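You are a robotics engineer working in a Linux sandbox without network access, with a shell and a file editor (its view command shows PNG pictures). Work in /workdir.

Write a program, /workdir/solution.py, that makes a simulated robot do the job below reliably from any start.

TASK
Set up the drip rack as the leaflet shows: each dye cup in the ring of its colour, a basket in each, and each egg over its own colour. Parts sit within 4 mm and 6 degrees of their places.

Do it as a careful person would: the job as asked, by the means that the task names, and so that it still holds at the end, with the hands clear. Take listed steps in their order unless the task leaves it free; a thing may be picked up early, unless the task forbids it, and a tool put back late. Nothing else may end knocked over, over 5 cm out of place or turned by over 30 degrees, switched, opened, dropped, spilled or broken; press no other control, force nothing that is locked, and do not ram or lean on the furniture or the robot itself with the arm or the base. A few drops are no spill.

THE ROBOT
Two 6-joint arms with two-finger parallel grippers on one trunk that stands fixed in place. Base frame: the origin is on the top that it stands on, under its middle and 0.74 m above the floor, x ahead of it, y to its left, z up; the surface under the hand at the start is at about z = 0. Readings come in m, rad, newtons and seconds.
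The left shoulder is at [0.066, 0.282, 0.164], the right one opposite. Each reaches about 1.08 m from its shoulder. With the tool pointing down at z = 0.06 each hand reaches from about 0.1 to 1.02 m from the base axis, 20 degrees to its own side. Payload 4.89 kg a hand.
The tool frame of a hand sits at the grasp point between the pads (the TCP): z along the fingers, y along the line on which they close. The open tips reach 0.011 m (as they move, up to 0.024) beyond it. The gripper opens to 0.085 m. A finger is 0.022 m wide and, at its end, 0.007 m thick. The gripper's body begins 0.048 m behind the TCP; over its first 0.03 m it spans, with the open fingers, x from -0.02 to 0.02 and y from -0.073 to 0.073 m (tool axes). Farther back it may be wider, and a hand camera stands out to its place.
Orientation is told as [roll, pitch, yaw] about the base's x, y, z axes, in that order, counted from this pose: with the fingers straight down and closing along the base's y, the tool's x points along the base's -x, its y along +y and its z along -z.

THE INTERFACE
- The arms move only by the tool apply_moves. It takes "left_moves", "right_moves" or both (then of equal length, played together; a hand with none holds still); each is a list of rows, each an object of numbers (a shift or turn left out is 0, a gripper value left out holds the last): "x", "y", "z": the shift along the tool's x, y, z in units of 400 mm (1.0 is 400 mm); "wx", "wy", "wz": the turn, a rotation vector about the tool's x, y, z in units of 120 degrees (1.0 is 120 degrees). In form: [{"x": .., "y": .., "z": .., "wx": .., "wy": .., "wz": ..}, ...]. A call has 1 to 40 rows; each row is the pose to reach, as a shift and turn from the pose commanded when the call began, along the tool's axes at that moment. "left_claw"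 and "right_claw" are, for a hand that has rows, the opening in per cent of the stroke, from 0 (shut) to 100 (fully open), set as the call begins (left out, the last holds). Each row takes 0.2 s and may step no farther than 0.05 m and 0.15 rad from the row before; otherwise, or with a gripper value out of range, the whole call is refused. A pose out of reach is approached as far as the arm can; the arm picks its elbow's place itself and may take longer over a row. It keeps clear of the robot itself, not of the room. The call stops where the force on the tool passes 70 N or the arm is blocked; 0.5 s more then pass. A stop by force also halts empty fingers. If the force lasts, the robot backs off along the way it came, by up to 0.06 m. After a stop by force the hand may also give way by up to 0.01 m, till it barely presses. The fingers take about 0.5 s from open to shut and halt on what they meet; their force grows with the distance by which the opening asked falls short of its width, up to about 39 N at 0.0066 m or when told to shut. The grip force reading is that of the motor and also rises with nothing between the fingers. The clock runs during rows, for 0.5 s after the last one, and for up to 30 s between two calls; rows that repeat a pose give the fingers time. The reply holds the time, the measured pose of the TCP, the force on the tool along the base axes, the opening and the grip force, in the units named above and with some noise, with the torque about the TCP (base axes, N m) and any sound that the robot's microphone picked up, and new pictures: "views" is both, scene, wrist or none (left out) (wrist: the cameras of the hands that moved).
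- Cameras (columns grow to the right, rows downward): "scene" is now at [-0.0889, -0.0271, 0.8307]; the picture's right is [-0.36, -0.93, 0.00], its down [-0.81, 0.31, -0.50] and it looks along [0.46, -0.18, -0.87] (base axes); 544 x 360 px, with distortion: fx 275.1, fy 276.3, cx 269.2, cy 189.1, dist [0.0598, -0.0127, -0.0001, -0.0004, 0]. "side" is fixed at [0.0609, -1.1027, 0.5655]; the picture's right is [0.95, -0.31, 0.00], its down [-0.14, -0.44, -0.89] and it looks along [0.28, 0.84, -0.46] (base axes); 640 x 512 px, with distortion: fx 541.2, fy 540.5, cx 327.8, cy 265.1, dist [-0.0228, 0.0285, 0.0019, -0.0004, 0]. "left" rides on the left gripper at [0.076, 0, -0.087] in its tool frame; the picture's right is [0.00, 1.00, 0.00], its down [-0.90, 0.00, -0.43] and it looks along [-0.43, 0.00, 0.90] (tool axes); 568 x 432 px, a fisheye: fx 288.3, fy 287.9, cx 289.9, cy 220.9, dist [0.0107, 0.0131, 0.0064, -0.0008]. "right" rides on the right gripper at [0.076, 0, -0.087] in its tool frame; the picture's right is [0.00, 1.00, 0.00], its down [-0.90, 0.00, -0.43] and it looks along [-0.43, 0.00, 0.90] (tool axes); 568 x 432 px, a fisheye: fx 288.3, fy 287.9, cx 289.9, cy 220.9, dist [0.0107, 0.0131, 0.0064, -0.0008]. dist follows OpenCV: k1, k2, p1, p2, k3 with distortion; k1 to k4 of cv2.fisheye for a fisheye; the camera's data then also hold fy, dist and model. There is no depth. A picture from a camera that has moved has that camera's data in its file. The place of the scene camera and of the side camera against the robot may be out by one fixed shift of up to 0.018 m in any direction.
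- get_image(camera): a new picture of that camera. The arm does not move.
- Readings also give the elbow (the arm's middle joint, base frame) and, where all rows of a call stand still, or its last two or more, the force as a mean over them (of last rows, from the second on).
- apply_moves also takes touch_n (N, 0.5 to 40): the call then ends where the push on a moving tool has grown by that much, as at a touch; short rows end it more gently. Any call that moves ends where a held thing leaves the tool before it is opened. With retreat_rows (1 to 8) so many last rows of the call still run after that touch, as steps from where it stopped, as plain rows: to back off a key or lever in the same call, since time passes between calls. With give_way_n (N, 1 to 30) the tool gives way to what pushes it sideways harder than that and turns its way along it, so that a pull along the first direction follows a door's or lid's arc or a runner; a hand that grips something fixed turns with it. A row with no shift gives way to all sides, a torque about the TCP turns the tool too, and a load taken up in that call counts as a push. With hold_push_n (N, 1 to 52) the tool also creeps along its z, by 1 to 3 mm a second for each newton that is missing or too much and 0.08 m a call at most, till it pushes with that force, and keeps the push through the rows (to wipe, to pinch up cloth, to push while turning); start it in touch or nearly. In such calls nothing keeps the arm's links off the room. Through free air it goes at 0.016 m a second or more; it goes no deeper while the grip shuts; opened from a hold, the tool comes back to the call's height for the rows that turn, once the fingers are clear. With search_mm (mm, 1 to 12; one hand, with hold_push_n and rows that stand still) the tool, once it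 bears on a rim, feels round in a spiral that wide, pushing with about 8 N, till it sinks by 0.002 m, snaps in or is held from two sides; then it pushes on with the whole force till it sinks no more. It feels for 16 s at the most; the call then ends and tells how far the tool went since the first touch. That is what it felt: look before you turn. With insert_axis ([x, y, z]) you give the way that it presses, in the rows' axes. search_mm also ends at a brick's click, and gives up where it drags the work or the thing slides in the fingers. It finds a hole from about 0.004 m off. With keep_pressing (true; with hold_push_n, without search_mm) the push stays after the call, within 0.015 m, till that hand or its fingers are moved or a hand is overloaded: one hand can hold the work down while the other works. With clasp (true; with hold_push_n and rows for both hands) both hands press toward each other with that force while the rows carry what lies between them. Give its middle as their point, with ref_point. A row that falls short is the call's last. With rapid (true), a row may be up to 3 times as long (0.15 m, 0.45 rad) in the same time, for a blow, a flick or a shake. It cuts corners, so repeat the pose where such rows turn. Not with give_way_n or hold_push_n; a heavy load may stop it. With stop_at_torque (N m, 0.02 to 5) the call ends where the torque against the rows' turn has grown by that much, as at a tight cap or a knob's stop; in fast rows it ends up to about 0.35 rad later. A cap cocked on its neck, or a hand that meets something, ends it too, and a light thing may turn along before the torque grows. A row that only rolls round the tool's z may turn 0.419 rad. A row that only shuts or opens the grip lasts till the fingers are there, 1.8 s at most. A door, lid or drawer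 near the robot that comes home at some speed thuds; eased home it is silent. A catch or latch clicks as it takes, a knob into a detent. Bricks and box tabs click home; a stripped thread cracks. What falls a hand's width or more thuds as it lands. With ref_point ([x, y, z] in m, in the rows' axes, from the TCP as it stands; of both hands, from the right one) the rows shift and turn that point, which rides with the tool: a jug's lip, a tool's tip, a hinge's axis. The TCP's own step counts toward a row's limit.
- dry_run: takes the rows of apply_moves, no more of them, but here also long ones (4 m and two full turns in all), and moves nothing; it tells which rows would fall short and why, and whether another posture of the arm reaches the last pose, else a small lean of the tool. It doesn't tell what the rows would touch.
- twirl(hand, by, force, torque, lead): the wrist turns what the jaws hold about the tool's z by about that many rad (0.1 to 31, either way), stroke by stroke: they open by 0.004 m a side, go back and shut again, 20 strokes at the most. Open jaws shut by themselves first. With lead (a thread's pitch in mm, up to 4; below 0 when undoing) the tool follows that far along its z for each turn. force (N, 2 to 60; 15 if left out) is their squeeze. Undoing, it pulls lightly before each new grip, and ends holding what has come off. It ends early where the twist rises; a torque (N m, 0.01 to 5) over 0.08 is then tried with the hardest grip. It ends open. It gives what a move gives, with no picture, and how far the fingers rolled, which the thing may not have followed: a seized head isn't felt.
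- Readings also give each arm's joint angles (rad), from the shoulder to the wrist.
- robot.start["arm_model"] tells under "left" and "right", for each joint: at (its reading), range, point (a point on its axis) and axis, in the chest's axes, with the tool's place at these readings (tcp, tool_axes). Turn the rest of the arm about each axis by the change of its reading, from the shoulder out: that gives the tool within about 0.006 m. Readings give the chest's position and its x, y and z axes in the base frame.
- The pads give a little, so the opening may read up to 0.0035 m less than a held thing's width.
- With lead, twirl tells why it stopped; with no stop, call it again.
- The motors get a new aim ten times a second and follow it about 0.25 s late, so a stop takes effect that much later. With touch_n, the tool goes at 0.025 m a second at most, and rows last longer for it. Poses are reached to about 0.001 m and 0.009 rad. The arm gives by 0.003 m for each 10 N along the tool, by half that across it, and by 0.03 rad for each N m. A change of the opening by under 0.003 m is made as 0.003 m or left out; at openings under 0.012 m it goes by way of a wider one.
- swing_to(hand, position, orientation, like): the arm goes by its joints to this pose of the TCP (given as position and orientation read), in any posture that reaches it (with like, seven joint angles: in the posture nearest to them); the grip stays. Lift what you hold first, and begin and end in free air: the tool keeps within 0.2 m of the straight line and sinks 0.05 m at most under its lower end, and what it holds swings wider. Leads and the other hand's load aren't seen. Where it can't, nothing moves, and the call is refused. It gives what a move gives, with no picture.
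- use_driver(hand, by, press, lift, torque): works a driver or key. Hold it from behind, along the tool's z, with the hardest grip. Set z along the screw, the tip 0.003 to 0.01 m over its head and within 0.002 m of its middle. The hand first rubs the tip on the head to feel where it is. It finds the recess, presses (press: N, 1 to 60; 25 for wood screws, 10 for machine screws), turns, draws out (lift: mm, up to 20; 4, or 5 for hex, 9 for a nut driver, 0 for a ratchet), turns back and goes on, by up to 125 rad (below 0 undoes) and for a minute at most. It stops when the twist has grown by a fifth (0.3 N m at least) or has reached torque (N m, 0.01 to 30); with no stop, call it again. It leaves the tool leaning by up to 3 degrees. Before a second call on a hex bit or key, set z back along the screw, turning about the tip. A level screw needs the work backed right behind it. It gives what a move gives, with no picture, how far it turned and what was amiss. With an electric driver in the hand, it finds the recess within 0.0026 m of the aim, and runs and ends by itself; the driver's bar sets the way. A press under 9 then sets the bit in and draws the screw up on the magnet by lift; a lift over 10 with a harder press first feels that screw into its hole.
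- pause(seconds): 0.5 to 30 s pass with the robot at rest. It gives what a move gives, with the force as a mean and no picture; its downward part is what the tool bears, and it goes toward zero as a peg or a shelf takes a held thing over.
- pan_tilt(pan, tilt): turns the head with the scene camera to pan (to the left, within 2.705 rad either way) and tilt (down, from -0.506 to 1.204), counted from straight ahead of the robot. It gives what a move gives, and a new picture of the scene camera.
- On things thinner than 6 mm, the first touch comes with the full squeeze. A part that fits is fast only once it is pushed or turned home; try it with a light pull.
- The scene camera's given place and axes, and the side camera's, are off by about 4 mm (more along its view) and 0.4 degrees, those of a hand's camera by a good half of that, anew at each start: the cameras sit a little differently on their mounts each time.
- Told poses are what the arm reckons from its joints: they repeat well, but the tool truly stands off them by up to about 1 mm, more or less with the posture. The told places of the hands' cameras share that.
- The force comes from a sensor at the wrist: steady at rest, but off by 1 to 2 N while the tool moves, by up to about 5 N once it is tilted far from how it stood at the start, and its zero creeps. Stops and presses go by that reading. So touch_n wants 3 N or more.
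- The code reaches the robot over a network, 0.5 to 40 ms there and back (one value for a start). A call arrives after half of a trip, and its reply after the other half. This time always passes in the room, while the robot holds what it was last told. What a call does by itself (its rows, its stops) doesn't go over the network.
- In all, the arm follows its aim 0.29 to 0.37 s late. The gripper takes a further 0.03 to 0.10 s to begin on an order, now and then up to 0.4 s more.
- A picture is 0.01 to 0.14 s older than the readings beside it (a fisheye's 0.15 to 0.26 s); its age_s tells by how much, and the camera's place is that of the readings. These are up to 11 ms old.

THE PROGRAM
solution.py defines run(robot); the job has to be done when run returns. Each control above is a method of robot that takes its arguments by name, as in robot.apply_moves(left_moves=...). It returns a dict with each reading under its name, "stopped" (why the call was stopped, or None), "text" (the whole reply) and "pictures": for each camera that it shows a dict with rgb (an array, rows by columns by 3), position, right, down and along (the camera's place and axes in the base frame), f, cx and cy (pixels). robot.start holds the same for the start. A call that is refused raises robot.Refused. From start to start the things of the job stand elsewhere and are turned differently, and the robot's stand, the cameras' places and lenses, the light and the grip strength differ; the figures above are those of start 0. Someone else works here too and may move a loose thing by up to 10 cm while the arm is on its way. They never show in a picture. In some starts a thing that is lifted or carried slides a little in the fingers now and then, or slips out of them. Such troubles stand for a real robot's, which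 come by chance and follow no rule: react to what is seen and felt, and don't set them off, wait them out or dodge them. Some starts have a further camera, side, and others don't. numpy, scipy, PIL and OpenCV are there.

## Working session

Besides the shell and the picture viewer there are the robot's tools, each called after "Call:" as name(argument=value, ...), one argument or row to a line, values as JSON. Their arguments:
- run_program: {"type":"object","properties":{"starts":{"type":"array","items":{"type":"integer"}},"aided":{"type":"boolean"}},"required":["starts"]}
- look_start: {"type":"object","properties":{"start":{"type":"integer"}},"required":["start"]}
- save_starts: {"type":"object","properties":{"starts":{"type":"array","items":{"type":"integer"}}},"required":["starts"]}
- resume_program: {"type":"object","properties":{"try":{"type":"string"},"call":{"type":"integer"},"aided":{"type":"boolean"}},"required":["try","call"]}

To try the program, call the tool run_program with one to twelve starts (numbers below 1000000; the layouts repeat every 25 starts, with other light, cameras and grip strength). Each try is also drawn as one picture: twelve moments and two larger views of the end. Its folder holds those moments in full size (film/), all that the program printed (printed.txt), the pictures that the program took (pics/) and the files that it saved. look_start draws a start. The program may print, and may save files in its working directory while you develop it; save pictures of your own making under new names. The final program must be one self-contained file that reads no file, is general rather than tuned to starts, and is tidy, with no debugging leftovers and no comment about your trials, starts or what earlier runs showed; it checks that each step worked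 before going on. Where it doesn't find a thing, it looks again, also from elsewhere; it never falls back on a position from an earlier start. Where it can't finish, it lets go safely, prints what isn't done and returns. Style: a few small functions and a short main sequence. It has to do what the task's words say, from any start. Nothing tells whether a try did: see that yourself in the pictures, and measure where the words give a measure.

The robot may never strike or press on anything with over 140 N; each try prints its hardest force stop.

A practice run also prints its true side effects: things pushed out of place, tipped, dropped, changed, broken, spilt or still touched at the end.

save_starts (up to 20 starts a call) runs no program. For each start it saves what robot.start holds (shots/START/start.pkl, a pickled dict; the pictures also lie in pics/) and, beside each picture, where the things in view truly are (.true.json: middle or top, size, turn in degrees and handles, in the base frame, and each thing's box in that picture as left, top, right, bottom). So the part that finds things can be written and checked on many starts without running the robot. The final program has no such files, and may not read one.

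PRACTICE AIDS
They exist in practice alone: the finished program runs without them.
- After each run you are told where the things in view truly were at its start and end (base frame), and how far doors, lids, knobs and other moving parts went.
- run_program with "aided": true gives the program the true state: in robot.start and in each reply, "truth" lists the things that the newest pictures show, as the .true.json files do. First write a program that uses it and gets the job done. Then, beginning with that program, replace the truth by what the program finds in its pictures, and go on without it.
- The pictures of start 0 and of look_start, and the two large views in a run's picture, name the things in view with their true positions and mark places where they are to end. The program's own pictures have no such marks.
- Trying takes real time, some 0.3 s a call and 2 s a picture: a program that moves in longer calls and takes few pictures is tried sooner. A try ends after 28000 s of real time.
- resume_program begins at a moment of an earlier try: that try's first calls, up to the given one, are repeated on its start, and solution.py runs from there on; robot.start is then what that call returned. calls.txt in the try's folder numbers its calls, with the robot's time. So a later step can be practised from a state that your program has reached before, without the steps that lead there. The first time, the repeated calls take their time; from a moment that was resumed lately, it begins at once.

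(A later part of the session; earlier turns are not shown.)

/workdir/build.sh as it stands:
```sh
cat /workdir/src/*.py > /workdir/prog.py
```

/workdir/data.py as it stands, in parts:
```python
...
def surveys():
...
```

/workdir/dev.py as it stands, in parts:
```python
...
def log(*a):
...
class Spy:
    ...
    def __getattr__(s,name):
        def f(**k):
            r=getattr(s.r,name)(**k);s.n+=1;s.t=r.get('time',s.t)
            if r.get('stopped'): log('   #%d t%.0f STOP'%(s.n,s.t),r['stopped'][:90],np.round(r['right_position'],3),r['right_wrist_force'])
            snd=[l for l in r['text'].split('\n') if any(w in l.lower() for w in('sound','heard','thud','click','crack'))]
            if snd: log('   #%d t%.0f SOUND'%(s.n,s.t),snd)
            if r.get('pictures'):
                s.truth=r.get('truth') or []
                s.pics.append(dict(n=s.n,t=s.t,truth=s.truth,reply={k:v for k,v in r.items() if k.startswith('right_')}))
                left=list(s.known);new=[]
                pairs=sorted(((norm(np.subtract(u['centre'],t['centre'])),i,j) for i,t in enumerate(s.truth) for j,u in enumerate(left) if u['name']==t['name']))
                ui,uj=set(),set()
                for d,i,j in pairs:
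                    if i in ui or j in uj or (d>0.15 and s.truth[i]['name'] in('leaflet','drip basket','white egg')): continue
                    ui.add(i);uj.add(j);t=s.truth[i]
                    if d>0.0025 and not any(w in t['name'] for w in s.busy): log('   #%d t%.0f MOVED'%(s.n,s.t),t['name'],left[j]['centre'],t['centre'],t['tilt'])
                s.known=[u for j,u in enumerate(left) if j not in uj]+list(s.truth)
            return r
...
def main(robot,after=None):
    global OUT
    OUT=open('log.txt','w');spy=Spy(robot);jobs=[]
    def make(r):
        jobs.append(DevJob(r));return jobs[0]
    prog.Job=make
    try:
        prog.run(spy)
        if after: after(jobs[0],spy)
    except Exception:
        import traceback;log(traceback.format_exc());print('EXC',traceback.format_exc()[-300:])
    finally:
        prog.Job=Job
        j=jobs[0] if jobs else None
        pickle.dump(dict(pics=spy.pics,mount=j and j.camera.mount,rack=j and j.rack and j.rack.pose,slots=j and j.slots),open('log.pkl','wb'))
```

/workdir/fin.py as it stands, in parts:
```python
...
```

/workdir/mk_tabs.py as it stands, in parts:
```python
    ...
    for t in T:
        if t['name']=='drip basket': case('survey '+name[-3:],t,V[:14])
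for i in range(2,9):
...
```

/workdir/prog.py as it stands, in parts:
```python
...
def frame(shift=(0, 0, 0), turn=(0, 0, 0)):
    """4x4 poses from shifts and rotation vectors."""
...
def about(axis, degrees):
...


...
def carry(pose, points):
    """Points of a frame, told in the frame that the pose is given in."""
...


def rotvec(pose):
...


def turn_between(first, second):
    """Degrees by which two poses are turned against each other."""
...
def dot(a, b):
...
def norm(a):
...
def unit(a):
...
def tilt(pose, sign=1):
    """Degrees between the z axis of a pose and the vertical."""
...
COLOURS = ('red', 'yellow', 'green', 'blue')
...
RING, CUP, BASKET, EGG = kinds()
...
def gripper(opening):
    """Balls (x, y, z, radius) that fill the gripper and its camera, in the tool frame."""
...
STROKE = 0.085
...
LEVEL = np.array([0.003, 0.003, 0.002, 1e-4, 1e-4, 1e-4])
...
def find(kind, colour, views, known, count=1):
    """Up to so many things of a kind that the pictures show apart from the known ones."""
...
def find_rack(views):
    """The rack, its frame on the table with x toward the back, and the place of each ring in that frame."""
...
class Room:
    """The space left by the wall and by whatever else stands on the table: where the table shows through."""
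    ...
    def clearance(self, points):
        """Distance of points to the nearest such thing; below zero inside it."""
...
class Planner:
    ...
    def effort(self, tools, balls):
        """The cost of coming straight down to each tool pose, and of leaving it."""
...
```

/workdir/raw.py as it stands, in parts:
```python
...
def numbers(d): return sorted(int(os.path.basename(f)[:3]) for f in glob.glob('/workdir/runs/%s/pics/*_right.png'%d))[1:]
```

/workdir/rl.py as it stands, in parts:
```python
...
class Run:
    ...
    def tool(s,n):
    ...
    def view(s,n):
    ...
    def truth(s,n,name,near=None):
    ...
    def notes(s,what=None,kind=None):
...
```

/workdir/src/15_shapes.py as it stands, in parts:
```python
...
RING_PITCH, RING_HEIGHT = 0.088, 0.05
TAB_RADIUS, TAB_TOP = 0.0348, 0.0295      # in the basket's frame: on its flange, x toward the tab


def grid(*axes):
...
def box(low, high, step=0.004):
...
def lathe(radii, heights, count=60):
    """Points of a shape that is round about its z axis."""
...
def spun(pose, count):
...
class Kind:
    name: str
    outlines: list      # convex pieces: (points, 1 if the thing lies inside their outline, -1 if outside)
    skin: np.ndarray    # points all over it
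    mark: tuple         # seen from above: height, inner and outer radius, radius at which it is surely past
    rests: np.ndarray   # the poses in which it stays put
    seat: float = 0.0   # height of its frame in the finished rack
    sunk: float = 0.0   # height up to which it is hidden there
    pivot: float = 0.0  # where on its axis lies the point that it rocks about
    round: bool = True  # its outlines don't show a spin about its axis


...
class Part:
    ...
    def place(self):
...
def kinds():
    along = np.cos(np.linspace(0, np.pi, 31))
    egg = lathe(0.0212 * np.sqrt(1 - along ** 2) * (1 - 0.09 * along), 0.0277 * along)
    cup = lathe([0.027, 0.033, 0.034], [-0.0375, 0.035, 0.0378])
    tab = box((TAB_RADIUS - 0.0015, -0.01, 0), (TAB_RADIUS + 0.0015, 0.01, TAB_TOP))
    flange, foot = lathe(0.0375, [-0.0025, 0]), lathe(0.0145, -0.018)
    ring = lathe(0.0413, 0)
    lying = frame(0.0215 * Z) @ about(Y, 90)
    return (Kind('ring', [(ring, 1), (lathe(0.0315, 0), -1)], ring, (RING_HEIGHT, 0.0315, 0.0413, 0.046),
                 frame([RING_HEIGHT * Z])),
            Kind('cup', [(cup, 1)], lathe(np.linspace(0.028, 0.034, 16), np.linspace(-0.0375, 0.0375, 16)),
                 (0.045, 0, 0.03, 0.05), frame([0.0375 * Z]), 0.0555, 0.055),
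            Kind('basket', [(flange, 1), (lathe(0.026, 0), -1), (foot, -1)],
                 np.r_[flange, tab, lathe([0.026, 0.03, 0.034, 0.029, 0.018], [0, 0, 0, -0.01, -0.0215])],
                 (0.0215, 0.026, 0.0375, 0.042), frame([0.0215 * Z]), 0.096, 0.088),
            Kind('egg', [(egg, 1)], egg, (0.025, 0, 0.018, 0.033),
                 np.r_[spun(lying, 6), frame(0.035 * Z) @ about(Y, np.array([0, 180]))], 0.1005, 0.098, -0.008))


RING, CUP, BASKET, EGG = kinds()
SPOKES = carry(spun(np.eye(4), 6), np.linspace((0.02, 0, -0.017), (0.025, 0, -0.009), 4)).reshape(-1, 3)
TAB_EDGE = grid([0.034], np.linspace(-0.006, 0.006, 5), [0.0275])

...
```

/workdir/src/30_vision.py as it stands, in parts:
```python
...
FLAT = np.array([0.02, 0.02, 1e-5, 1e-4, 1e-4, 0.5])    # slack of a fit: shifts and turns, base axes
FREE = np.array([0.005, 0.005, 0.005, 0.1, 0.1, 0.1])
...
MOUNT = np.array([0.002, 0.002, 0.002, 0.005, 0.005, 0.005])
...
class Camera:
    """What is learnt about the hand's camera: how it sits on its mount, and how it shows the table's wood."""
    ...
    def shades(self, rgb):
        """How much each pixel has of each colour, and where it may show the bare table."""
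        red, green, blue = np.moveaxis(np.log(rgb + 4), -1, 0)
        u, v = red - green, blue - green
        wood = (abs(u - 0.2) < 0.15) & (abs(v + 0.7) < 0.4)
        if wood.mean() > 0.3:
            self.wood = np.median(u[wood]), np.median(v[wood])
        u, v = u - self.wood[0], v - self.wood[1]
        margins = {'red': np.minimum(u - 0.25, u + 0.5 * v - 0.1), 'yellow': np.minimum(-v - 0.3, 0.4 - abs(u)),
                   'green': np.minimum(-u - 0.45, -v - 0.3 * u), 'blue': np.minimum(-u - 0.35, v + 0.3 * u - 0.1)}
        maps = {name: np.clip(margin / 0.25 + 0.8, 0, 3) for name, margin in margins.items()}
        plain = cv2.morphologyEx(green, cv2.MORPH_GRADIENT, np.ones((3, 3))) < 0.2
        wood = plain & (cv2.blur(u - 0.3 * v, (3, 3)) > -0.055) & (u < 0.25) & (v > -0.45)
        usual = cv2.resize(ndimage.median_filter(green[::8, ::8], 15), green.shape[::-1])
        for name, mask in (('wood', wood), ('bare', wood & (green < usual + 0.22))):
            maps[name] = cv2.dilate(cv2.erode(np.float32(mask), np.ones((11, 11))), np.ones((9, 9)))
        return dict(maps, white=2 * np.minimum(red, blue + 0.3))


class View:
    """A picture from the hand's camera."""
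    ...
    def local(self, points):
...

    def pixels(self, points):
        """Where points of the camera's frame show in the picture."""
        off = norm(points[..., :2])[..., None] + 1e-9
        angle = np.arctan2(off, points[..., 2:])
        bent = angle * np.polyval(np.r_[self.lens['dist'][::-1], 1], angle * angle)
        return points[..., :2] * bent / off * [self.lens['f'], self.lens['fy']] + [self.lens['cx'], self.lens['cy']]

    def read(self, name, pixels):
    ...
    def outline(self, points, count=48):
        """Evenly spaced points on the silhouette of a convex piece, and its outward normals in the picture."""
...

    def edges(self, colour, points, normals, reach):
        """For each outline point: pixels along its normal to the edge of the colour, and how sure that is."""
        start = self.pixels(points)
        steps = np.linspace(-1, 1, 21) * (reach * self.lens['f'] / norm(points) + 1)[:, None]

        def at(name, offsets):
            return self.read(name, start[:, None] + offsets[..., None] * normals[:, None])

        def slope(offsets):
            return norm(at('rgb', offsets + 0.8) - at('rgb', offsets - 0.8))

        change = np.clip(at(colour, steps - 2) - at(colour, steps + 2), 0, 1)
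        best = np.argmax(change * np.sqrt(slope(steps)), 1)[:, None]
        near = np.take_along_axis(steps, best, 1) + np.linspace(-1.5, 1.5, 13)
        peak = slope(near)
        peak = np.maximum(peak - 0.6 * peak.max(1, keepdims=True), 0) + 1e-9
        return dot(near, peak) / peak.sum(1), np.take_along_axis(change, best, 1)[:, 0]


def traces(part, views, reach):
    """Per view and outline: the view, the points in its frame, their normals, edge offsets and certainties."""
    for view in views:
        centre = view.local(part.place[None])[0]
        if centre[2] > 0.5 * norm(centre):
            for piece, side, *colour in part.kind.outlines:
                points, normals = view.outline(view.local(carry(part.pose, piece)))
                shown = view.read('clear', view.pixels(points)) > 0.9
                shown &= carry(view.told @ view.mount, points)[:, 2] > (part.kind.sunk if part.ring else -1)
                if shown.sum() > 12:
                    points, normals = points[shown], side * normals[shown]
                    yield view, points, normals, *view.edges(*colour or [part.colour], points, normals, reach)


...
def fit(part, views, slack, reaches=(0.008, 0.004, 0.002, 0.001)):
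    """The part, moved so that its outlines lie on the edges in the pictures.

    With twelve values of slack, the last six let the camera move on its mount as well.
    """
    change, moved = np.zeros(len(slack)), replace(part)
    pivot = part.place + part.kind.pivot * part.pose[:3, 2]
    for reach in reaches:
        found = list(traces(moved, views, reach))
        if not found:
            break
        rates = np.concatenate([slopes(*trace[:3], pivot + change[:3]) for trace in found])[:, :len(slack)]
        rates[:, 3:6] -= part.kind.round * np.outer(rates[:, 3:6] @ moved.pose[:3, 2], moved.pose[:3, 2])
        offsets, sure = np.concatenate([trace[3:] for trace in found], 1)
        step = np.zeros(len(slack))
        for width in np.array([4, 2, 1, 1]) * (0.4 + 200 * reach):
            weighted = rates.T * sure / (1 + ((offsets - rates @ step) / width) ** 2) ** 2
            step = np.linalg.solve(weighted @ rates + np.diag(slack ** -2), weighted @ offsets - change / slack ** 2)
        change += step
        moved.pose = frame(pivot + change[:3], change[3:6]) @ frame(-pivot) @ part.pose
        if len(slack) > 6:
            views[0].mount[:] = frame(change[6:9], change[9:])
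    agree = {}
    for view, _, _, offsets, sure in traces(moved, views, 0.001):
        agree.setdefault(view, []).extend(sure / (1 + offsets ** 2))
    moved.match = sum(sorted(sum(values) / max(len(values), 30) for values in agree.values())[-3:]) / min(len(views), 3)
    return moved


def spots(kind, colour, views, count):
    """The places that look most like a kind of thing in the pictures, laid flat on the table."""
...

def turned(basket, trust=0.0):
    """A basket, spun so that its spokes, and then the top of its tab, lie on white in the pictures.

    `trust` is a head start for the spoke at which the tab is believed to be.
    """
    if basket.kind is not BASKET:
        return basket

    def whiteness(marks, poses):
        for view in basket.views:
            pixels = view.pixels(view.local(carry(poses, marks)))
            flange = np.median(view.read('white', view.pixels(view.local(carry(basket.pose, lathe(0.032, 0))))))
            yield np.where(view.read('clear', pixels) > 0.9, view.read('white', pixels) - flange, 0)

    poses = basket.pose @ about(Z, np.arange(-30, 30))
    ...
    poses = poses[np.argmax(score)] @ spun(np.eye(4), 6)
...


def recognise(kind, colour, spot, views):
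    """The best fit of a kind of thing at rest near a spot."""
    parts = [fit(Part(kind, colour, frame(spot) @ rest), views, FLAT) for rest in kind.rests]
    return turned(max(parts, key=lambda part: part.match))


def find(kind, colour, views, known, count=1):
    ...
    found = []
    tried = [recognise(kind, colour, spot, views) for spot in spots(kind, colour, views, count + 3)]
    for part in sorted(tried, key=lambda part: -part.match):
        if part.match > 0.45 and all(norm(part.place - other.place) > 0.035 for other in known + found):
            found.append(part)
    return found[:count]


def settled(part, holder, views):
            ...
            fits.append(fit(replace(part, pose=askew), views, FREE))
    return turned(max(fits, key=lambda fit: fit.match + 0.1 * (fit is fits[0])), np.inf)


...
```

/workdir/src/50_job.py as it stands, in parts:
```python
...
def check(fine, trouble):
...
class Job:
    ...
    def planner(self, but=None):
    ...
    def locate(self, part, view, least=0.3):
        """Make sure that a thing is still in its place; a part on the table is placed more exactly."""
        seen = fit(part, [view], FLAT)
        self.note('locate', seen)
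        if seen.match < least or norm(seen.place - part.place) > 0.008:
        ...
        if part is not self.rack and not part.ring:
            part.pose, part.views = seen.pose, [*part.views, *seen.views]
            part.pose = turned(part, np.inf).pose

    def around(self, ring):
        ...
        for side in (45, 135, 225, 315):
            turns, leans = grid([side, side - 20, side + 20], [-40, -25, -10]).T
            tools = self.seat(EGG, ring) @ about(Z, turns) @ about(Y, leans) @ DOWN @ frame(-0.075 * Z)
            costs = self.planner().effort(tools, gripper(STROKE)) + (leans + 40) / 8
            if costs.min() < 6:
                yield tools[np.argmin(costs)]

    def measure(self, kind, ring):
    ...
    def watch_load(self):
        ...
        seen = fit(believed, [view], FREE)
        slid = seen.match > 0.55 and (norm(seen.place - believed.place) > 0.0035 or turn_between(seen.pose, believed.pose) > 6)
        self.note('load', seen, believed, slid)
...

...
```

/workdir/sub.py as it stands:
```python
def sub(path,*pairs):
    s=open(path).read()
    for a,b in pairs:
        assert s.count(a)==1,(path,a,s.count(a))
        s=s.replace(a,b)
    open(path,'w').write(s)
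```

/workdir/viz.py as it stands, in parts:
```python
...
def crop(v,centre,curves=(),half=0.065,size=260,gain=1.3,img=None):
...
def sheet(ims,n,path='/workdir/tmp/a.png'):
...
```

```bash
cd /workdir && python - <<'E'
from sub import sub
s=open('src/30_vision.py').read()
a=s.index('def turned(');b=s.index('def recognise(')
s=s[:a]+'''def turned(basket, views, trust=0.0):
    """A basket, spun so that its spokes lie on white in the pictures, and its tab on edges with a bright top.

    `trust` is a head start for the spoke at which the tab is believed to be.
    """
    if basket.kind is not BASKET:
        return basket
    views = [view for view in views if view.faces(basket)]

    def whiteness(view, marks, poses):
        pixels = view.pixels(view.local(carry(poses, marks)))
        flange = np.median(view.read('white', view.pixels(view.local(carry(basket.pose, lathe(0.032, 0))))))
        return np.where(view.read('clear', pixels) > 0.9, view.read('white', pixels) - flange, 0).mean(-1)

    def tab(view, pose):
        edges = view.relief(carry(pose, TAB), pose[2, 3] + 0.003)
        return edges + 0.3 * np.clip(whiteness(view, TAB_TOP, pose) + 0.7, -1.5, 0)

    poses = basket.pose @ about(Z, np.arange(-30, 30))
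    spokes = sum((whiteness(view, SPOKES, poses) for view in views), np.zeros(60))
    poses = poses[np.argmax(spokes)] @ spun(np.eye(4), 6)
    tabs = [sum(tab(view, pose) + trust * (index == 0) for view in views) for index, pose in enumerate(poses)]
    return replace(basket, pose=poses[np.argmax(tabs)])


'''+s[b:]
open('src/30_vision.py','w').write(s)
sub('src/30_vision.py',
("    return turned(max(parts, key=lambda part: part.match))","    return max(parts, key=lambda part: part.match)"),
("            found.append(part)\n","            found.append(turned(part, views))\n"),
("(fit is fits[0])), np.inf)","(fit is fits[0])), views, 0.1)"),
('''        centre = view.local(part.place[None])[0]
        if centre[2] > 0.5 * norm(centre):
''','''        if view.faces(part):
'''),
('''    def pixels(self, points):''','''    def faces(self, part):
        centre = self.local(part.place[None])[0]
        return centre[2] > 0.5 * norm(centre)

    def heights(self, points):
        """The heights over the table of points of the camera's frame."""
        return carry(self.told @ self.mount, points)[:, 2]

    def pixels(self, points):'''),
("carry(view.told @ view.mount, points)[:, 2] > (part","view.heights(points) > (part"),
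('''    def edges(self, colour''','''    def relief(self, piece, floor):
        """The share of a convex piece's silhouette, above some height, along which an edge of any colour runs."""
        points, normals = self.outline(self.local(piece))
        pixels = self.pixels(points) + np.array([-1.2, 0, 1.2])[:, None, None] * normals
        across, along = (norm(np.log((self.read('rgb', pixels + step) + 4) / (self.read('rgb', pixels - step) + 4)))
                         for step in (0.8 * normals, 0.8 * normals[:, ::-1] * [1, -1]))
        shown = (self.read('clear', pixels[1]) > 0.9) & (self.heights(points) > floor)
        return np.clip((across - along).max(0) / 0.12, 0, 1)[shown].sum() / max(shown.sum(), 15)

    def edges(self, colour'''),
)
sub('src/15_shapes.py',
("TAB_RADIUS, TAB_TOP = 0.0348, 0.0295      # in the basket's frame: on its flange, x toward the tab\n",""),
("    tab = box((TAB_RADIUS - 0.0015, -0.01, 0), (TAB_RADIUS + 0.0015, 0.01, TAB_TOP))\n","    tab = box((0.0333, -0.01, 0), (0.0363, 0.01, 0.0295))\n"),
("TAB_EDGE = grid([0.034], np.linspace(-0.006, 0.006, 5), [0.0275])","TAB = np.r_[grid([0.0336, 0.036], [-0.0095, 0.0095], [0, 0.026]), grid([0.0336, 0.036], [-0.0065, 0.0065], [0.029])]\nTAB_TOP = grid([0.034], np.linspace(-0.006, 0.006, 5), [0.0275])"),
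)
sub('src/50_job.py',
('''            part.pose, part.views = seen.pose, [*part.views, *seen.views]
            part.pose = turned(part, np.inf).pose
''','''            seen = turned(seen, [view], 0.25)
            check(turn_between(seen.pose, part.pose) < 20, f'the {part.colour} {part.kind.name} has been turned')
            part.pose = seen.pose
'''))
E
sh build.sh; cat > t26.py <<'E'
from rl import *
C=pickle.load(open('tmp/tabs2.pkl','rb'));R={}
for tag,pose,ring,V in C:
    for name,U in [(tag.split()[0],V)]+[('hover',V[:1]),('last',V[1:])]*tag.startswith('near'):
        p=Part(BASKET,'white',pose@about(Z,np.random.uniform(0,360) if name=='survey' else 3),ring=ring);q=turned(p,U,0 if name=='survey' else .1)
        R.setdefault(name,[]).append(np.degrees(rotvec(np.linalg.inv(pose)@q.pose)[2]))
for k,a in R.items(): print(k,len(a),'rms %.1f'%np.sqrt(np.mean(np.square(a))),np.round(sorted(a,key=abs)[-5:]))
E
python t26.py
cat > t27.py <<'E'
from rl import *;from viz import *
ims=[];E=[]
for i in (2,3,4,5,6,7,8):
    r=Run('011_start%d'%i)
    for n,p,load in r.notes('locate','cup'):
        if p.ring: continue
        t=r.truth(n,p.colour+' dye cup');v=r.view(n);q=Part(CUP,p.colour,frame([*t['centre'][:2],.0375]));f=fit(q,[v],FLAT)
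        if norm(p.place-q.place)<.01: E.append((norm(f.place-q.place)*1e3,f.match,i,n,v,f))
        r.cache={}
E.sort(key=lambda e:e[1]);print(np.round([e[:2] for e in E],2).T)
for d,m,i,n,v,f in E[:6]+E[-2:]:
    _,pts,nrm,off,sure=list(traces(f,[v],.004))[0];px=v.pixels(pts)
    im=crop(v,f.place+.02*Z,[carry(v.told@v.mount,pts)],half=.06,size=300,gain=1.8);ims.append(im)
sheet(ims,4)
E
python t27.py
```

```text
survey 76 rms 0.7 [-1.  1. -1.  1.  2.]
near 27 rms 0.6 [ 1. -1. -1.  1.  1.]
hover 27 rms 0.5 [ 1. -1. -1.  1.  1.]
last 27 rms 0.8 [-1. -1.  1.  1. -2.]
around 18 rms 25.9 [-26. -26.  31.  46. -76.]
[[1.46 2.04 3.28 3.63 2.42 2.74 0.89 0.94 1.46 1.39 0.46 3.37 0.72 1.59
  0.99 0.91 0.85 1.97 1.01 1.21 2.1  1.2  1.01 0.35 0.32 1.32 1.39 1.32
  1.12 1.74 1.22 1.53 0.69 0.99 1.35 0.44 0.99 0.29 1.53 1.04 0.94 1.44
  1.12 0.45 1.86 1.51 1.33 1.12 1.15 0.69 1.05 0.8  1.19 1.83 0.99 0.22
  1.62 0.51 0.1 ]
 [0.33 0.38 0.38 0.41 0.42 0.44 0.45 0.51 0.52 0.52 0.57 0.58 0.59 0.59
  0.59 0.6  0.6  0.63 0.65 0.65 0.66 0.66 0.68 0.68 0.69 0.7  0.71 0.71
  0.72 0.72 0.74 0.74 0.75 0.77 0.78 0.79 0.79 0.8  0.8  0.82 0.82 0.82
  0.82 0.83 0.83 0.83 0.83 0.85 0.85 0.86 0.87 0.88 0.88 0.89 0.9  0.93
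  0.93 0.93 0.94]]
```

View /workdir/tmp/a.png

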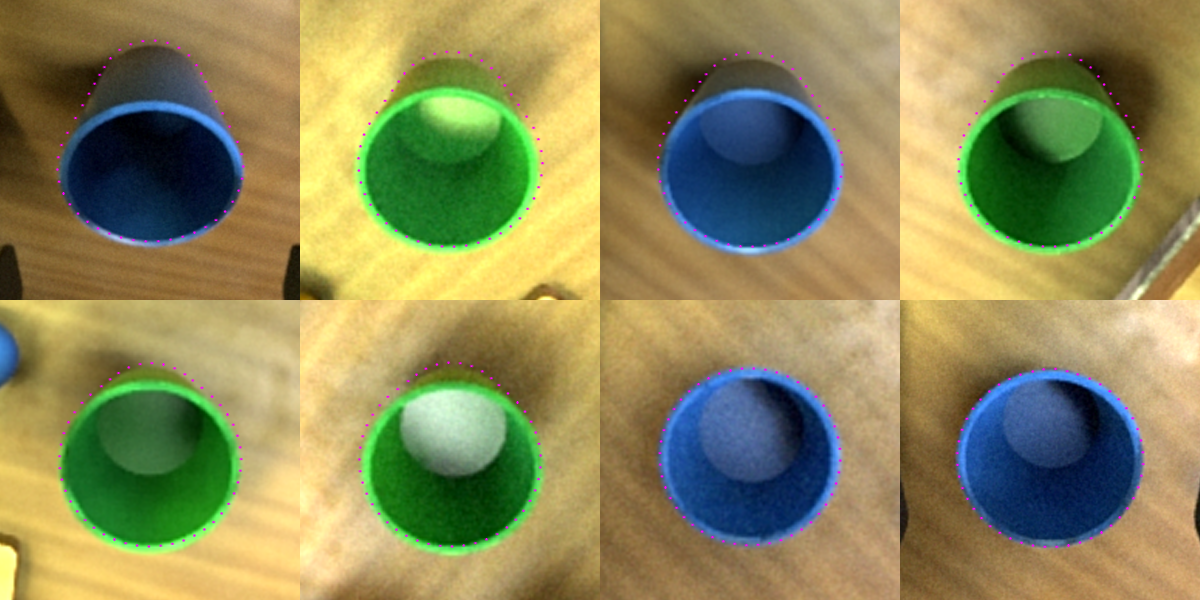

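```bash
cd /workdir && cat > mk_cups.py <<'E'
from rl import *
import copy
def mini(v,c,size=.075):
    q=v.local(np.array([c]))[0]
    if q[2]<0.5*norm(q): return None
    u=v.pixels(q[None])[0].astype(int);h=int(size*v.lens['f']/norm(q))+6
    if not(0<=u[0]<568 and 0<=u[1]<432): return None
    x0,y0=max(u[0]-h,0),max(u[1]-h,0);w=copy.copy(v)
    w.maps={k:v.maps[k][y0:u[1]+h,x0:u[0]+h].copy() for k in('rgb','clear',COL[0])}
    w.lens=dict(v.lens,cx=v.lens['cx']-x0,cy=v.lens['cy']-y0,rgb=v.lens['rgb'][y0:u[1]+h,x0:u[0]+h].copy());return w
C=[];COL=['']
for i in (2,3,4,5,6,7,8):
    r=Run('011_start%d'%i);ns=list(r.P)
    for w in ('locate','load'):
      for n,p,load in r.notes(w,'cup'):
        t=r.truth(n,p.colour+' dye cup');COL[0]=p.colour;c=np.array(t['centre'],float)
        if w=='locate' and not p.ring: c[2]=.0375
        if norm(c-p.place)<.01 and t['tilt']<2: C.append((w+' seated'*bool(p.ring),i,p.colour,c,r.tool(n),[mini(r.view(n),c)]))
        r.cache={}
    for col in COLOURS:
        COL[0]=col;t=[t for n in ns[:14] for t in r.P[n]['truth'] if t['name']==col+' dye cup'][0];c=np.r_[t['centre'][:2],.0375]
        C.append(('survey',i,col,c,None,[m for m in (mini(r.view(n),c) for n in ns[:14]) if m]))
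        g=[n for n,p in r.P.items() if p.get('tag')==('cup','shared')]
        if g and r.truth(g[-1],col+' dye cup'):
            c=np.r_[r.truth(g[-1],col+' dye cup')['centre'][:2],.0555];C.append(('shared seated',i,col,c,None,[m for m in (mini(r.view(n),c) for n in g) if m]))
pickle.dump(C,open('tmp/cups.pkl','wb'))
E
python mk_cups.py; cat > t28.py <<'E'
from rl import *
np.set_printoptions(precision=2,suppress=True,linewidth=200)
C=pickle.load(open('tmp/cups.pkl','rb'));hull=CUP.outlines[0]
for name,O in [('hull',[hull]),('rim',[(lathe(.034,.0375),1)]),('lip',[(lathe(.034,[.035,.0375]),1)]),('lip2',[(lathe(.0336,[.035,.0372]),1)]),('both',[hull,(lathe(.034,[.035,.0375]),1)])]:
    K=replace(CUP,outlines=O);R={}
    for tag,i,col,c,T,V in C:
        p=Part(K,col,frame(c+np.r_[np.random.normal(0,.0015,2),0]),ring='x'*('seated' in tag));f=fit(p,V,FLAT);g=fit(p,V,LEVEL*[2,2,3,1,1,1])
        R.setdefault(tag,[]).append((norm(f.place-c)*1e3,f.match,(g.place-c)[2]*1e3))
    print(name)
    for k,a in R.items(): a=np.array(a);print('   %-14s n %d rms %.2f max %s match %.2f min %.2f dz %.2f sd %.2f'%(k,len(a),np.sqrt((a[:,0]**2).mean()),np.sort(a[:,0])[-3:],np.median(a[:,1]),a[:,1].min(),np.median(a[:,2]),a[:,2].std()))
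E
python t28.py
```

```text
hull
   locate         n 59 rms 1.44 max [3.02 3.35 3.64] match 0.73 min 0.31 dz -0.15 sd 4.23
   locate seated  n 26 rms 1.73 max [3.   3.59 3.92] match 0.68 min 0.48 dz -0.75 sd 3.75
   load           n 68 rms 1.21 max [2.16 2.17 2.17] match 0.59 min 0.30 dz -0.18 sd 0.93
   survey         n 28 rms 1.35 max [1.91 1.92 2.31] match 0.72 min 0.57 dz -2.90 sd 2.07
   shared seated  n 24 rms 1.61 max [2.73 3.   3.18] match 0.56 min 0.44 dz -0.96 sd 1.27
rim
   locate         n 59 rms 1.20 max [1.92 1.99 2.  ] match 0.74 min 0.38 dz -0.00 sd 4.15
   locate seated  n 26 rms 1.59 max [1.94 3.46 3.93] match 0.64 min 0.41 dz -0.14 sd 4.59
   load           n 68 rms 1.71 max [3.2  4.06 4.54] match 0.49 min 0.22 dz -0.34 sd 1.75
   survey         n 28 rms 2.91 max [4.63 4.69 5.39] match 0.57 min 0.45 dz -3.17 sd 1.92
   shared seated  n 24 rms 1.35 max [2.07 2.79 2.83] match 0.57 min 0.40 dz -0.56 sd 1.02
lip
   locate         n 59 rms 1.43 max [2.7  2.72 2.92] match 0.75 min 0.38 dz -0.35 sd 4.21
   locate seated  n 26 rms 1.52 max [2.01 2.85 3.73] match 0.63 min 0.39 dz -0.59 sd 3.48
   load           n 68 rms 2.00 max [3.78 4.07 6.1 ] match 0.48 min 0.28 dz -0.78 sd 2.10
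   survey         n 28 rms 2.70 max [4.42 4.87 4.98] match 0.59 min 0.44 dz -3.27 sd 2.44
   shared seated  n 24 rms 1.45 max [2.08 2.7  2.98] match 0.53 min 0.40 dz -0.16 sd 1.34
lip2
   locate         n 59 rms 1.48 max [2.35 2.46 2.66] match 0.59 min 0.38 dz 1.50 sd 4.01
   locate seated  n 26 rms 1.60 max [2.42 2.87 3.28] match 0.58 min 0.37 dz 2.05 sd 5.62
   load           n 68 rms 1.87 max [3.32 3.49 3.89] match 0.46 min 0.18 dz 0.66 sd 2.12
   survey         n 28 rms 2.58 max [3.85 3.86 4.14] match 0.57 min 0.48 dz -2.48 sd 2.15
   shared seated  n 24 rms 1.35 max [1.9  2.25 2.35] match 0.51 min 0.37 dz 1.01 sd 1.25
both
   locate         n 59 rms 1.27 max [2.24 2.29 2.66] match 0.71 min 0.44 dz -0.29 sd 4.53
   locate seated  n 26 rms 1.64 max [2.92 3.49 3.63] match 0.65 min 0.44 dz -0.88 sd 3.47
   load           n 68 rms 1.33 max [2.74 3.05 3.97] match 0.47 min 0.28 dz -0.45 sd 1.04
   survey         n 28 rms 1.59 max [2.46 2.63 2.82] match 0.67 min 0.48 dz -3.21 sd 2.26
   shared seated  n 24 rms 1.41 max [2.14 2.71 3.04] match 0.57 min 0.43 dz -0.48 sd 1.29
```

```bash
cd /workdir && cat > t28.py <<'E'
from rl import *
np.set_printoptions(precision=2,suppress=True,linewidth=200)
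C=pickle.load(open('tmp/cups.pkl','rb'));hull=CUP.outlines[0]
for c in C:
    for v in c[5]:
        rgb=v.maps['rgb']/100;v.maps['bright']=np.int16(300*np.log(rgb.max(-1)+4))
I=lambda r,z=.0375:(lathe(r,z),-1,'bright')
for name,O in [('in30',[I(.030)]),('in31',[I(.031)]),('in32',[I(.032)]),('hull+31',[hull,I(.031)]),('rim+31',[(lathe(.034,.0375),1),I(.031)])]:
    K=replace(CUP,outlines=O);R={}
    for tag,i,col,c,T,V in C:
        p=Part(K,col,frame(c+np.r_[np.random.normal(0,.0015,2),0]),ring='x'*('seated' in tag));f=fit(p,V,FLAT);g=fit(p,V,LEVEL*[2,2,3,1,1,1])
        R.setdefault(tag,[]).append((norm(f.place-c)*1e3,f.match,(g.place-c)[2]*1e3))
    print(name)
    for k,a in R.items(): a=np.array(a);print('   %-14s rms %.2f max %s match %.2f min %.2f dz %.2f sd %.2f'%(k,np.sqrt((a[:,0]**2).mean()),np.sort(a[:,0])[-3:],np.median(a[:,1]),a[:,1].min(),np.median(a[:,2]),a[:,2].std()))
E
python t28.py
```

```text
in30
   locate         rms 1.45 max [2.21 2.58 3.32] match 0.50 min 0.36 dz 4.87 sd 1.48
   locate seated  rms 1.89 max [2.61 3.94 4.87] match 0.55 min 0.39 dz 5.55 sd 2.35
   load           rms 1.57 max [3.5  4.01 4.5 ] match 0.43 min 0.19 dz 3.52 sd 2.19
   survey         rms 1.20 max [1.61 1.65 1.96] match 0.85 min 0.72 dz 0.53 sd 0.51
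   shared seated  rms 1.35 max [2.08 2.18 2.4 ] match 0.58 min 0.53 dz 1.55 sd 0.26
in31
   locate         rms 1.27 max [2.12 2.18 2.46] match 0.79 min 0.56 dz -0.54 sd 1.45
   locate seated  rms 1.47 max [1.91 3.22 3.93] match 0.76 min 0.42 dz -1.32 sd 2.59
   load           rms 1.37 max [2.53 3.37 3.93] match 0.67 min 0.31 dz 1.25 sd 2.01
   survey         rms 1.26 max [1.74 1.77 1.97] match 0.77 min 0.62 dz 0.51 sd 0.90
   shared seated  rms 1.19 max [1.7  1.88 2.25] match 0.81 min 0.70 dz 0.09 sd 0.27
in32
   locate         rms 2.01 max [3.1  3.18 3.54] match 0.46 min 0.40 dz -5.41 sd 2.90
   locate seated  rms 1.92 max [2.81 2.96 3.1 ] match 0.53 min 0.40 dz -7.90 sd 3.46
   load           rms 1.95 max [3.29 3.47 3.58] match 0.51 min 0.37 dz -1.29 sd 1.94
   survey         rms 2.08 max [2.72 3.33 3.75] match 0.55 min 0.43 dz -0.21 sd 1.87
   shared seated  rms 1.92 max [2.74 3.12 3.61] match 0.51 min 0.47 dz -1.70 sd 0.80
hull+31
   locate         rms 1.25 max [2.09 2.15 2.42] match 0.75 min 0.60 dz -0.33 sd 0.53
   locate seated  rms 1.13 max [1.75 1.78 1.82] match 0.72 min 0.53 dz -1.30 sd 1.77
   load           rms 1.21 max [1.95 2.14 2.52] match 0.58 min 0.34 dz 0.10 sd 0.76
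   survey         rms 1.24 max [1.64 1.84 1.84] match 0.72 min 0.61 dz -0.16 sd 0.65
   shared seated  rms 1.16 max [1.67 1.75 2.09] match 0.70 min 0.63 dz 0.10 sd 0.22
rim+31
   locate         rms 1.24 max [2.01 2.1  2.46] match 0.76 min 0.57 dz -0.13 sd 0.52
   locate seated  rms 1.15 max [1.77 1.8  1.81] match 0.69 min 0.55 dz -0.99 sd 0.47
   load           rms 1.28 max [2.25 2.37 3.41] match 0.55 min 0.37 dz 0.17 sd 0.60
   survey         rms 1.39 max [2.04 2.18 2.32] match 0.65 min 0.54 dz -0.62 sd 0.99
   shared seated  rms 1.11 max [1.61 1.63 1.76] match 0.65 min 0.59 dz 0.07 sd 0.21
```

```bash
cd /workdir && grep -B2 "SLID" runs/014_start{12,15,10,11}/log.txt | grep -E "load|grip" | sed 's/runs.014_start//; s/log.txt//' | cut -c1-150; grep -E "load .* egg" runs/011_start*/log.txt | awk -F'held' '{print $1 "|" $2}' | python -c "
import sys,re
prev=None
for l in sys.stdin:
    m=re.findall(r'\[([^\]]*)\]',l);e=[float(x) for x in m[-1].split()]
    if abs(e[2])>2.5: print(prev[9:150].strip());print(l[9:150].strip())
    prev=l" | head -12
```

```text
12/-  #103 grip red cup m0.76 err [-0.7 -1.4 -0.5] tilt 0.0/0 
12/:  #108 load red cup m0.70 err [-0.1 -1.5 -0.3] tilt 0.9/1  | held err [ 1.3 -1.5  7.1] tilt 0.4/1 gap 66.4 F17 SLID
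15/-  #80 grip yellow cup m0.88 err [ 1.2 -1.2 -0.5] tilt 0.0/0 
15/:  #85 load yellow cup m0.68 err [ 1.  -0.3 -2.6] tilt 1.1/1  | held err [ 1.9 -0.6  6.9] tilt 0.2/1 gap 67.2 F18 SLID
15/-  #102 grip red cup m0.81 err [ 1.4 -2.  -0.5] tilt 0.0/0 
15/-  #107 load red cup m0.77 err [ 0.7 -1.8 -0.2] tilt 0.4/0  | held err [-0.7 -2.1 -0.2] tilt 0.4/0 gap 67.5 F17
15/:  #109 load red cup m0.66 err [ 1.6  0.2 -2.6] tilt 1.4/1  | held err [-0.9 -1.6 -0.1] tilt 0.2/1 gap 67.5 F18 SLID
15/-  #128 grip blue cup m0.77 err [ 1.3 -1.6 -0.5] tilt 0.0/0 
15/-  #133 load blue cup m0.71 err [ 0.7 -1.3 -1.3] tilt 0.6/0  | held err [ 0.2 -1.3  0.3] tilt 0.2/0 gap 67.2 F19
15/:  #137 load blue cup m0.65 err [-0.3 -4.3 -3.8] tilt 4.5/0  | held err [-0.   1.   0.5] tilt 0.2/0 gap 67.2 F18 SLID
start3/log.txt:  #283 load yellow egg m0.74 err [ 3.2 -0.1  0.8] tilt 90.4/90 dyaw 0.3  | | m0.58 err [ 2.3 -0.2  0.5] tilt 89.9/90 dyaw -0.7
start3/log.txt:  #285 load yellow egg m0.70 err [1.5 0.6 0.7] tilt 1.7/0  | | m0.24 err [-0.6  0.6  2.7] tilt 0.2/0 gap 41.5 F11
start5/log.txt:  #346 load blue egg m0.55 err [ 3.  -2.9  1.2] tilt 88.3/90 dyaw 4.8  | | m0.18 err [ 1.3 -0.9  0.2] tilt 89.8/90 dyaw 1.8 ga
start5/log.txt:  #349 load blue egg m0.75 err [ 1.2 -1.4  0.4] tilt 2.7/2  | | m0.05 err [-0.6  1.1 -4.2] tilt 0.2/2 gap 42.4 F5
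start6/log.txt:  #389 load blue egg m0.58 err [ 0.  -3.7  0.4] tilt 88.8/90 dyaw 0.2  | | m0.47 err [-0.4 -0.1  0.4] tilt 90.0/90 dyaw 0.9 ga
start6/log.txt:  #392 load blue egg m0.70 err [-0.6 -0.9  0.5] tilt 2.0/1  | | m0.14 err [-1.5  1.1 -4.3] tilt 0.3/1 gap 41.5 F4
start6/log.txt:  #431 load red egg m0.88 err [1.  0.3 1.3] tilt 90.6/90 dyaw -3.0  | | m0.56 err [ 1.3 -0.1  0.1] tilt 89.7/90 dyaw -3.9 gap
start6/log.txt:  #433 load red egg m0.97 err [-0.4  0.8  1. ] tilt 90.6/91 dyaw 7.3  | | m0.17 err [-1.   0.6  4.6] tilt 90.0/91 dyaw 8.0 gap
start6/log.txt:  #490 load green egg m0.70 err [-0.1 -1.1  0.3] tilt 89.4/90 dyaw -2.5  | | m0.60 err [-0.4  0.6  0.3] tilt 90.1/90 dyaw -1.6
start6/log.txt:  #493 load green egg m0.74 err [-0.2 -0.9  2.4] tilt 3.7/7  | | m0.25 err [-2.1  0.8  4.9] tilt 0.2/7 gap 41.5 F4
```

```bash
cd /workdir && python - <<'E'
from sub import sub
sub('src/15_shapes.py',
("    outlines: list      # convex pieces: (points, 1 if the thing lies inside their outline, -1 if outside)",
 "    outlines: list      # convex pieces: (points, 1 for a body or -1 for a hole, shade if not the thing's colour)"),
("            Kind('cup', [(cup, 1)], lathe(np.linspace(0.028, 0.034, 16), np.linspace(-0.0375, 0.0375, 16)),\n                 (0.045, 0, 0.03, 0.05), frame([0.0375 * Z]), 0.0555, 0.055),",
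 "            Kind('cup', [(cup, 1), (lathe(0.0309, 0.0375), -1, 'bright')],\n                 lathe(np.linspace(0.028, 0.034, 16), np.linspace(-0.0375, 0.0375, 16)), (0.045, 0, 0.03, 0.05),\n                 np.r_[frame([0.0375 * Z]), spun(frame(0.0305 * Z) @ about(Y, 85), 12)], 0.0555, 0.055),"),
)
sub('src/30_vision.py',
("return dict(maps, white=2 * np.minimum(red, blue + 0.3))","return dict(maps, white=2 * np.minimum(red, blue + 0.3), bright=3 * np.max([red, green, blue], 0))"),
('''            for piece, side, *colour in part.kind.outlines:
''','''            eye = np.linalg.inv(part.pose) @ view.told[:, 3]
            for piece, side, *colour in part.kind.outlines:
                if side < 0 and unit(eye[:3] - piece.mean(0))[2] < 0.2:
                    continue
'''))
E
sh build.sh; cat > t21.py <<'E'
from rl import *;from viz import *
np.set_printoptions(precision=2,suppress=True,linewidth=200)
R={}
for i in (2,3,4,5,6,7,8):
    r=Run('011_start%d'%i);nom=None;ns=list(r.P)
    for n,p,load in r.notes('load'):
        prev=r.P[ns[ns.index(n)-1]].get('notes',[('',)])[-1][0]
        if prev=='grip': nom=load
        T=r.tool(n);b=Part(p.kind,p.colour,T@nom);v=r.view(n);f=fit(b,[v],FREE);s=fit(b,[v],FREE,());r.cache={}
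        t=r.truth(n,{'cup':p.colour+' dye cup','egg':p.colour+' egg','basket':'drip basket'}[p.kind.name],b.place)
        c=np.array(t['centre'])-b.pose[:3,2]*.004*(p.kind is BASKET)
        R.setdefault(p.kind.name,[]).append([norm(f.place-b.place)*1e3,turn_between(f.pose,b.pose),f.match,s.match,norm(b.place-c)*1e3,norm(f.place-c)*1e3,t['tilt']-tilt(b.pose),t['tilt']-tilt(f.pose),i,n])
for k,a in R.items():
    a=np.array(a);print(k,len(a),'median',np.median(a[:,:8],0))
    print(a[((a[:,0]>3)|(a[:,1]>5))&((a[:,2]>.5)|(a[:,4]>3.5))][:16])
E
python t21.py
```

```text
cup 82 median [ 1.24  0.63  0.64  0.35  1.    1.16 -0.16 -0.27]
[[ 3.17  2.86  0.59  0.25  2.66  0.75  3.5   0.64  2.   75.  ]
 [ 3.24  2.94  0.68  0.2   3.31  0.65 -2.26  0.39  2.   77.  ]
 [ 7.45  2.09  0.71  0.14  7.74  1.73  1.69 -0.36  3.   72.  ]
 [ 7.48  2.48  0.59  0.09  8.17  1.33 -1.34  0.68  3.   75.  ]
 [ 7.18  1.69  0.58  0.12  7.36  0.75 -1.34  0.35  3.   77.  ]
 [ 3.49  0.45  0.64  0.18  2.74  0.87 -0.13 -0.35  7.   90.  ]
 [ 3.2   0.76  0.53  0.17  2.76  1.4   0.35  1.09  7.   94.  ]]
basket 81 median [ 2.11  1.15  0.49  0.26  1.04  1.98 -0.15 -0.26]
[[  3.09   1.14   0.71   0.22   0.84   2.69   0.85  -0.28   4.   201.  ]
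 [  3.36   1.28   0.72   0.2    0.66   2.86  -0.15   0.86   4.   203.  ]
 [  3.33   0.7    0.56   0.18   1.04   2.45  -0.1   -0.7    5.   219.  ]]
egg 96 median [1.44 1.67 0.87 0.4  1.17 1.42 0.02 0.14]
[[  3.06   1.71   0.8    0.13   1.23   2.12   0.22   0.99   4.   289.  ]
 [  6.34   4.18   0.52   0.1    1.18   6.08   0.19   0.41   4.   291.  ]
 [  4.64   3.87   0.6    0.18   1.65   6.26   0.21   4.06   5.   346.  ]
 [  3.84   0.89   0.56   0.47   0.6    3.9   -0.04   0.63   6.   389.  ]
 [  4.88   2.82   0.74   0.24   7.03   2.7    5.97   3.23   6.   493.  ]
 [  6.9    6.07   0.42   0.19   6.99  13.77   0.08  -0.18   6.   495.  ]
 [  1.07   7.34   0.89   0.63   0.74   0.38   0.02   3.1    7.   353.  ]]
```

```bash
cd /workdir && python - <<'E'
from sub import sub
sub('src/50_job.py',
("        seen = fit(part, [view], FLAT)\n","        seen = fit(part, [view], FLAT, (0.004, 0.002, 0.001))\n"),
("        slid = seen.match > 0.55 and (norm(seen.place - believed.place) > 0.0035 or turn_between(seen.pose, believed.pose) > 6)","        slid = seen.match > 0.62 and norm(seen.place - believed.place) > 0.0035"),
("[-40, -25, -10]).T","[-40, -25, -10, 5, 20]).T"),
('''            costs = self.planner().effort(tools, gripper(STROKE)) + (leans + 40) / 8
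            if costs.min() < 6:
                yield tools[np.argmin(costs)]
''','''            costs = self.planner().effort(tools, gripper(STROKE))
            if costs.min() < 4:
                yield tools[np.argmin(np.where(costs < 4, costs + leans / 8, np.inf))]
'''))
sub('dev.py',
("            snd=[","            for l in r['text'].split('\\n'):\n                if 'out of reach' in l: log('   #%d SHORT'%s.n,l[60:230],np.round(r['right_position'],3),np.round(r['right_joint angles'],2))\n            snd=["),
("        prog.Job=Job\n","        prog.Job=Job\n        import resource;u=resource.getrusage(0);log('END calls %d t %.0f rss %d MB cpu %.0f s'%(spy.n,spy.t,u.ru_maxrss/1024,u.ru_utime))\n"),
)
E
sh build.sh; cat > t29.py <<'E'
from rl import *
import resource,time
r=Run('011_start5');ns=list(r.P)[:18];t0=time.time()
V=[r.view(n) for n in ns];print('views',time.time()-t0,resource.getrusage(0).ru_maxrss/1024)
rack,slots=find_rack(V[:14]);print('rack',rack.match,time.time()-t0);P=[]
for kind,colour,count in [(k,c,1) for k in (CUP,EGG) for c in COLOURS]+[(BASKET,'white',4)]:
    P+=find(kind,colour,V,P,count);print(kind.name,'%.2f %.0f %.1fs'%(P[-1].match,tilt(P[-1].pose),time.time()-t0),end='; ')
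R=Room(V,[rack]+P,np.array([.06,-.42,.16]));print(time.time()-t0,resource.getrusage(0).ru_maxrss/1024)
print(R.clearance(np.array([[.6,-.2,.1],[.5,-.2,.1],[.6,-.2,.35],[.7,0,.4],[.75,0,.4],[.3,.0,.2]])).round(3))
E
python t29.py
```

```text
views 0.8770692348480225 239.515625
rack 0.9134798630989317 3.3063809871673584
cup 0.68 85 6.9s; cup 0.65 85 10.6s; cup 0.68 0 14.8s; cup 0.62 0 18.9s; egg 0.91 0 21.2s; egg 0.84 90 23.3s; egg 0.89 90 25.4s; egg 0.85 90 27.5s; basket 0.81 0 29.0s; 31.52472496032715 295.8671875
[-0.099  0.007  0.08   0.017 -0.039  0.161]
```

```bash
cd /workdir && python - <<'E'
from sub import sub
sub('src/30_vision.py',
("    moved.match = sum(sorted(sum(values) / max(len(values), 30) for values in agree.values())[-3:]) / min(len(views), 3)",
 "    best = max(min(len(views), 3), round(0.6 * len(agree)))\n    moved.match = sum(sorted(sum(values) / max(len(values), 30) for values in agree.values())[-best:]) / best"))
E
sh build.sh; cat > t30.py <<'E'
from rl import *;from data import surveys;from raw import load,numbers
import sys
def tr(T,kind,col):
    n={'cup':col+' dye cup','egg':col+' egg','basket':'drip basket'}.get(kind.name)
    return [t for t in T if t['name']==n]
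def cases():
    N=numbers('014_start14');cam=Camera();V=[load('014_start14',k,cam) for k in N[:18]];rack,slots=find_rack(V[:14]);fit(rack,V,np.r_[FLAT,MOUNT])
    T=[dict(name='green dye cup',centre=[.217,.195,.031],tilt=85)]
    yield 'lying',[load('014_start14',k,cam) for k in N[-14:]],T,[(CUP,'green')]
    for name,log,T,sc in surveys():
        if len(log)<18 or name[-3:] in('400','426','452','479','508','540'): continue
        cam=Camera();V=[View(cam,c,p,0.085) for c,p in log];rack,slots=find_rack(V[:14]);r=fit(rack,V,np.r_[FLAT,MOUNT])
        yield '%s rack %.2f'%(name[-3:],r.match),V[:14],T,[(k,c) for k in (CUP,EGG) for c in COLOURS]+[(BASKET,'white')]
for name,V,T,what in cases():
    out=[]
    for kind,col in what:
        for s in spots(kind,col,V,7 if kind is BASKET else 3):
            F=[fit(Part(kind,col,frame(s)@rest),V,FLAT) for rest in kind.rests];p=max(F,key=lambda p:p.match)
            t=min(tr(T,kind,col),key=lambda t:norm(p.place[:2]-t['centre'][:2]),default=None);d=norm(p.place[:2]-t['centre'][:2]) if t else 9
            other=max([f.match for f in F if dot(f.pose[:3,2],p.pose[:3,2])<.8],default=0)
            if d<.02: out.append('%s%s%.2f/%.2f:%.0f%s'%(col[0],kind.name[0],p.match,other,d*1e3,'!'*int(abs(tilt(p.pose)-t['tilt'])>15)))
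            elif p.match>.3: out.append('(%.2f)'%p.match)
    print(name,*out,flush=True)
E
python t30.py
```

```text
lying gc0.81/0.40:0
566 rack 0.87 rc0.61/0.35:1 yc0.68/0.39:2 yc0.68/0.27:2 gc0.60/0.31:1 bc0.62/0.36:0 (0.40) re0.78/0.72:1 ye0.74/0.69:2 (0.39) ge0.77/0.70:1 (0.42) be0.85/0.76:1 (0.35) (0.32) wb0.71/0.00:2 wb0.79/0.00:2 wb0.78/0.00:2 wb0.72/0.00:2
594 rack 0.94 rc0.75/0.56:1 yc0.77/0.44:1 yc0.77/0.40:1 gc0.64/0.44:1 bc0.71/0.40:1 re0.83/0.74:1 (0.41) (0.34) ye0.79/0.76:1 (0.36) (0.31) ge0.87/0.80:1 (0.40) (0.31) be0.96/0.77:1 (0.32) wb0.82/0.00:1 wb0.87/0.00:1 wb0.85/0.00:1 wb0.82/0.00:2
620 rack 0.92 rc0.71/0.44:2 yc0.76/0.44:1 gc0.70/0.42:2 bc0.70/0.33:2 re0.90/0.77:2 (0.31) ye0.76/0.72:1 (0.31) ge0.94/0.76:1 (0.39) (0.33) be0.76/0.70:2 (0.32) (0.30) wb0.83/0.00:1 wb0.87/0.00:1 wb0.86/0.00:1 wb0.85/0.00:2
649 rack 0.93 rc0.67/0.58:1 yc0.77/0.58:1 gc0.74/0.34:1 bc0.69/0.49:0 (0.39) re0.84/0.75:2 (0.42) ye0.80/0.77:1 (0.37) (0.35) (0.43) ge0.75/0.68:2 (0.32) be0.83/0.76:1 (0.41) wb0.80/0.00:2 wb0.84/0.00:2 wb0.86/0.00:1 wb0.87/0.00:1
661 rack 0.93 rc0.71/0.40:2 yc0.76/0.44:3 yc0.76/0.48:3 gc0.75/0.50:2 bc0.74/0.38:2 re0.92/0.81:2 (0.41) (0.36) ye0.85/0.76:2 (0.42) (0.32) ge0.90/0.77:2 (0.42) (0.37) be0.88/0.79:2 wb0.83/0.00:2 wb0.85/0.00:2 wb0.76/0.00:2 wb0.87/0.00:2
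688 rack 0.92 rc0.75/0.35:1 yc0.78/0.40:1 gc0.74/0.30:1 (0.35) bc0.72/0.31:1 (0.30) re0.89/0.82:2 ye0.88/0.78:1 (0.32) ge0.89/0.79:2 (0.37) be0.95/0.84:1 (0.32) (0.32) wb0.85/0.00:2 wb0.87/0.00:2 wb0.88/0.00:2 wb0.86/0.00:2
```

```bash
cd /workdir && python - <<'E'
from sub import sub
sub('src/30_vision.py',
('''    tried = [recognise(kind, colour, spot, views) for spot in spots(kind, colour, views, count + 3)]
    for part in sorted(tried, key=lambda part: -part.match):
        if part.match > 0.45 and all(norm(part.place - other.place) > 0.035 for other in known + found):
            found.append(turned(part, views))
    return found[:count]
''','''    for spot in spots(kind, colour, views, count + 5):
        if sum(part.match > 0.6 for part in found) < count:
            part = recognise(kind, colour, spot, views)
            if part.match > 0.45 and all(norm(part.place - other.place) > 0.035 for other in known + found):
                found.append(part)
    return [turned(part, views) for part in sorted(found, key=lambda part: -part.match)[:count]]
'''))
E
sh build.sh; python t29.py
```

```text
views 0.7168359756469727 239.63671875
rack 0.886111153511459 2.795663356781006
cup 0.63 0 4.0s; cup 0.63 0 6.0s; cup 0.66 0 7.1s; cup 0.61 0 8.3s; egg 0.90 0 9.2s; egg 0.81 90 10.0s; egg 0.82 90 10.8s; egg 0.80 90 11.6s; basket 0.75 0 12.7s; 15.461403369903564 295.8125
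[-0.099  0.007  0.08   0.017 -0.039  0.161]
```

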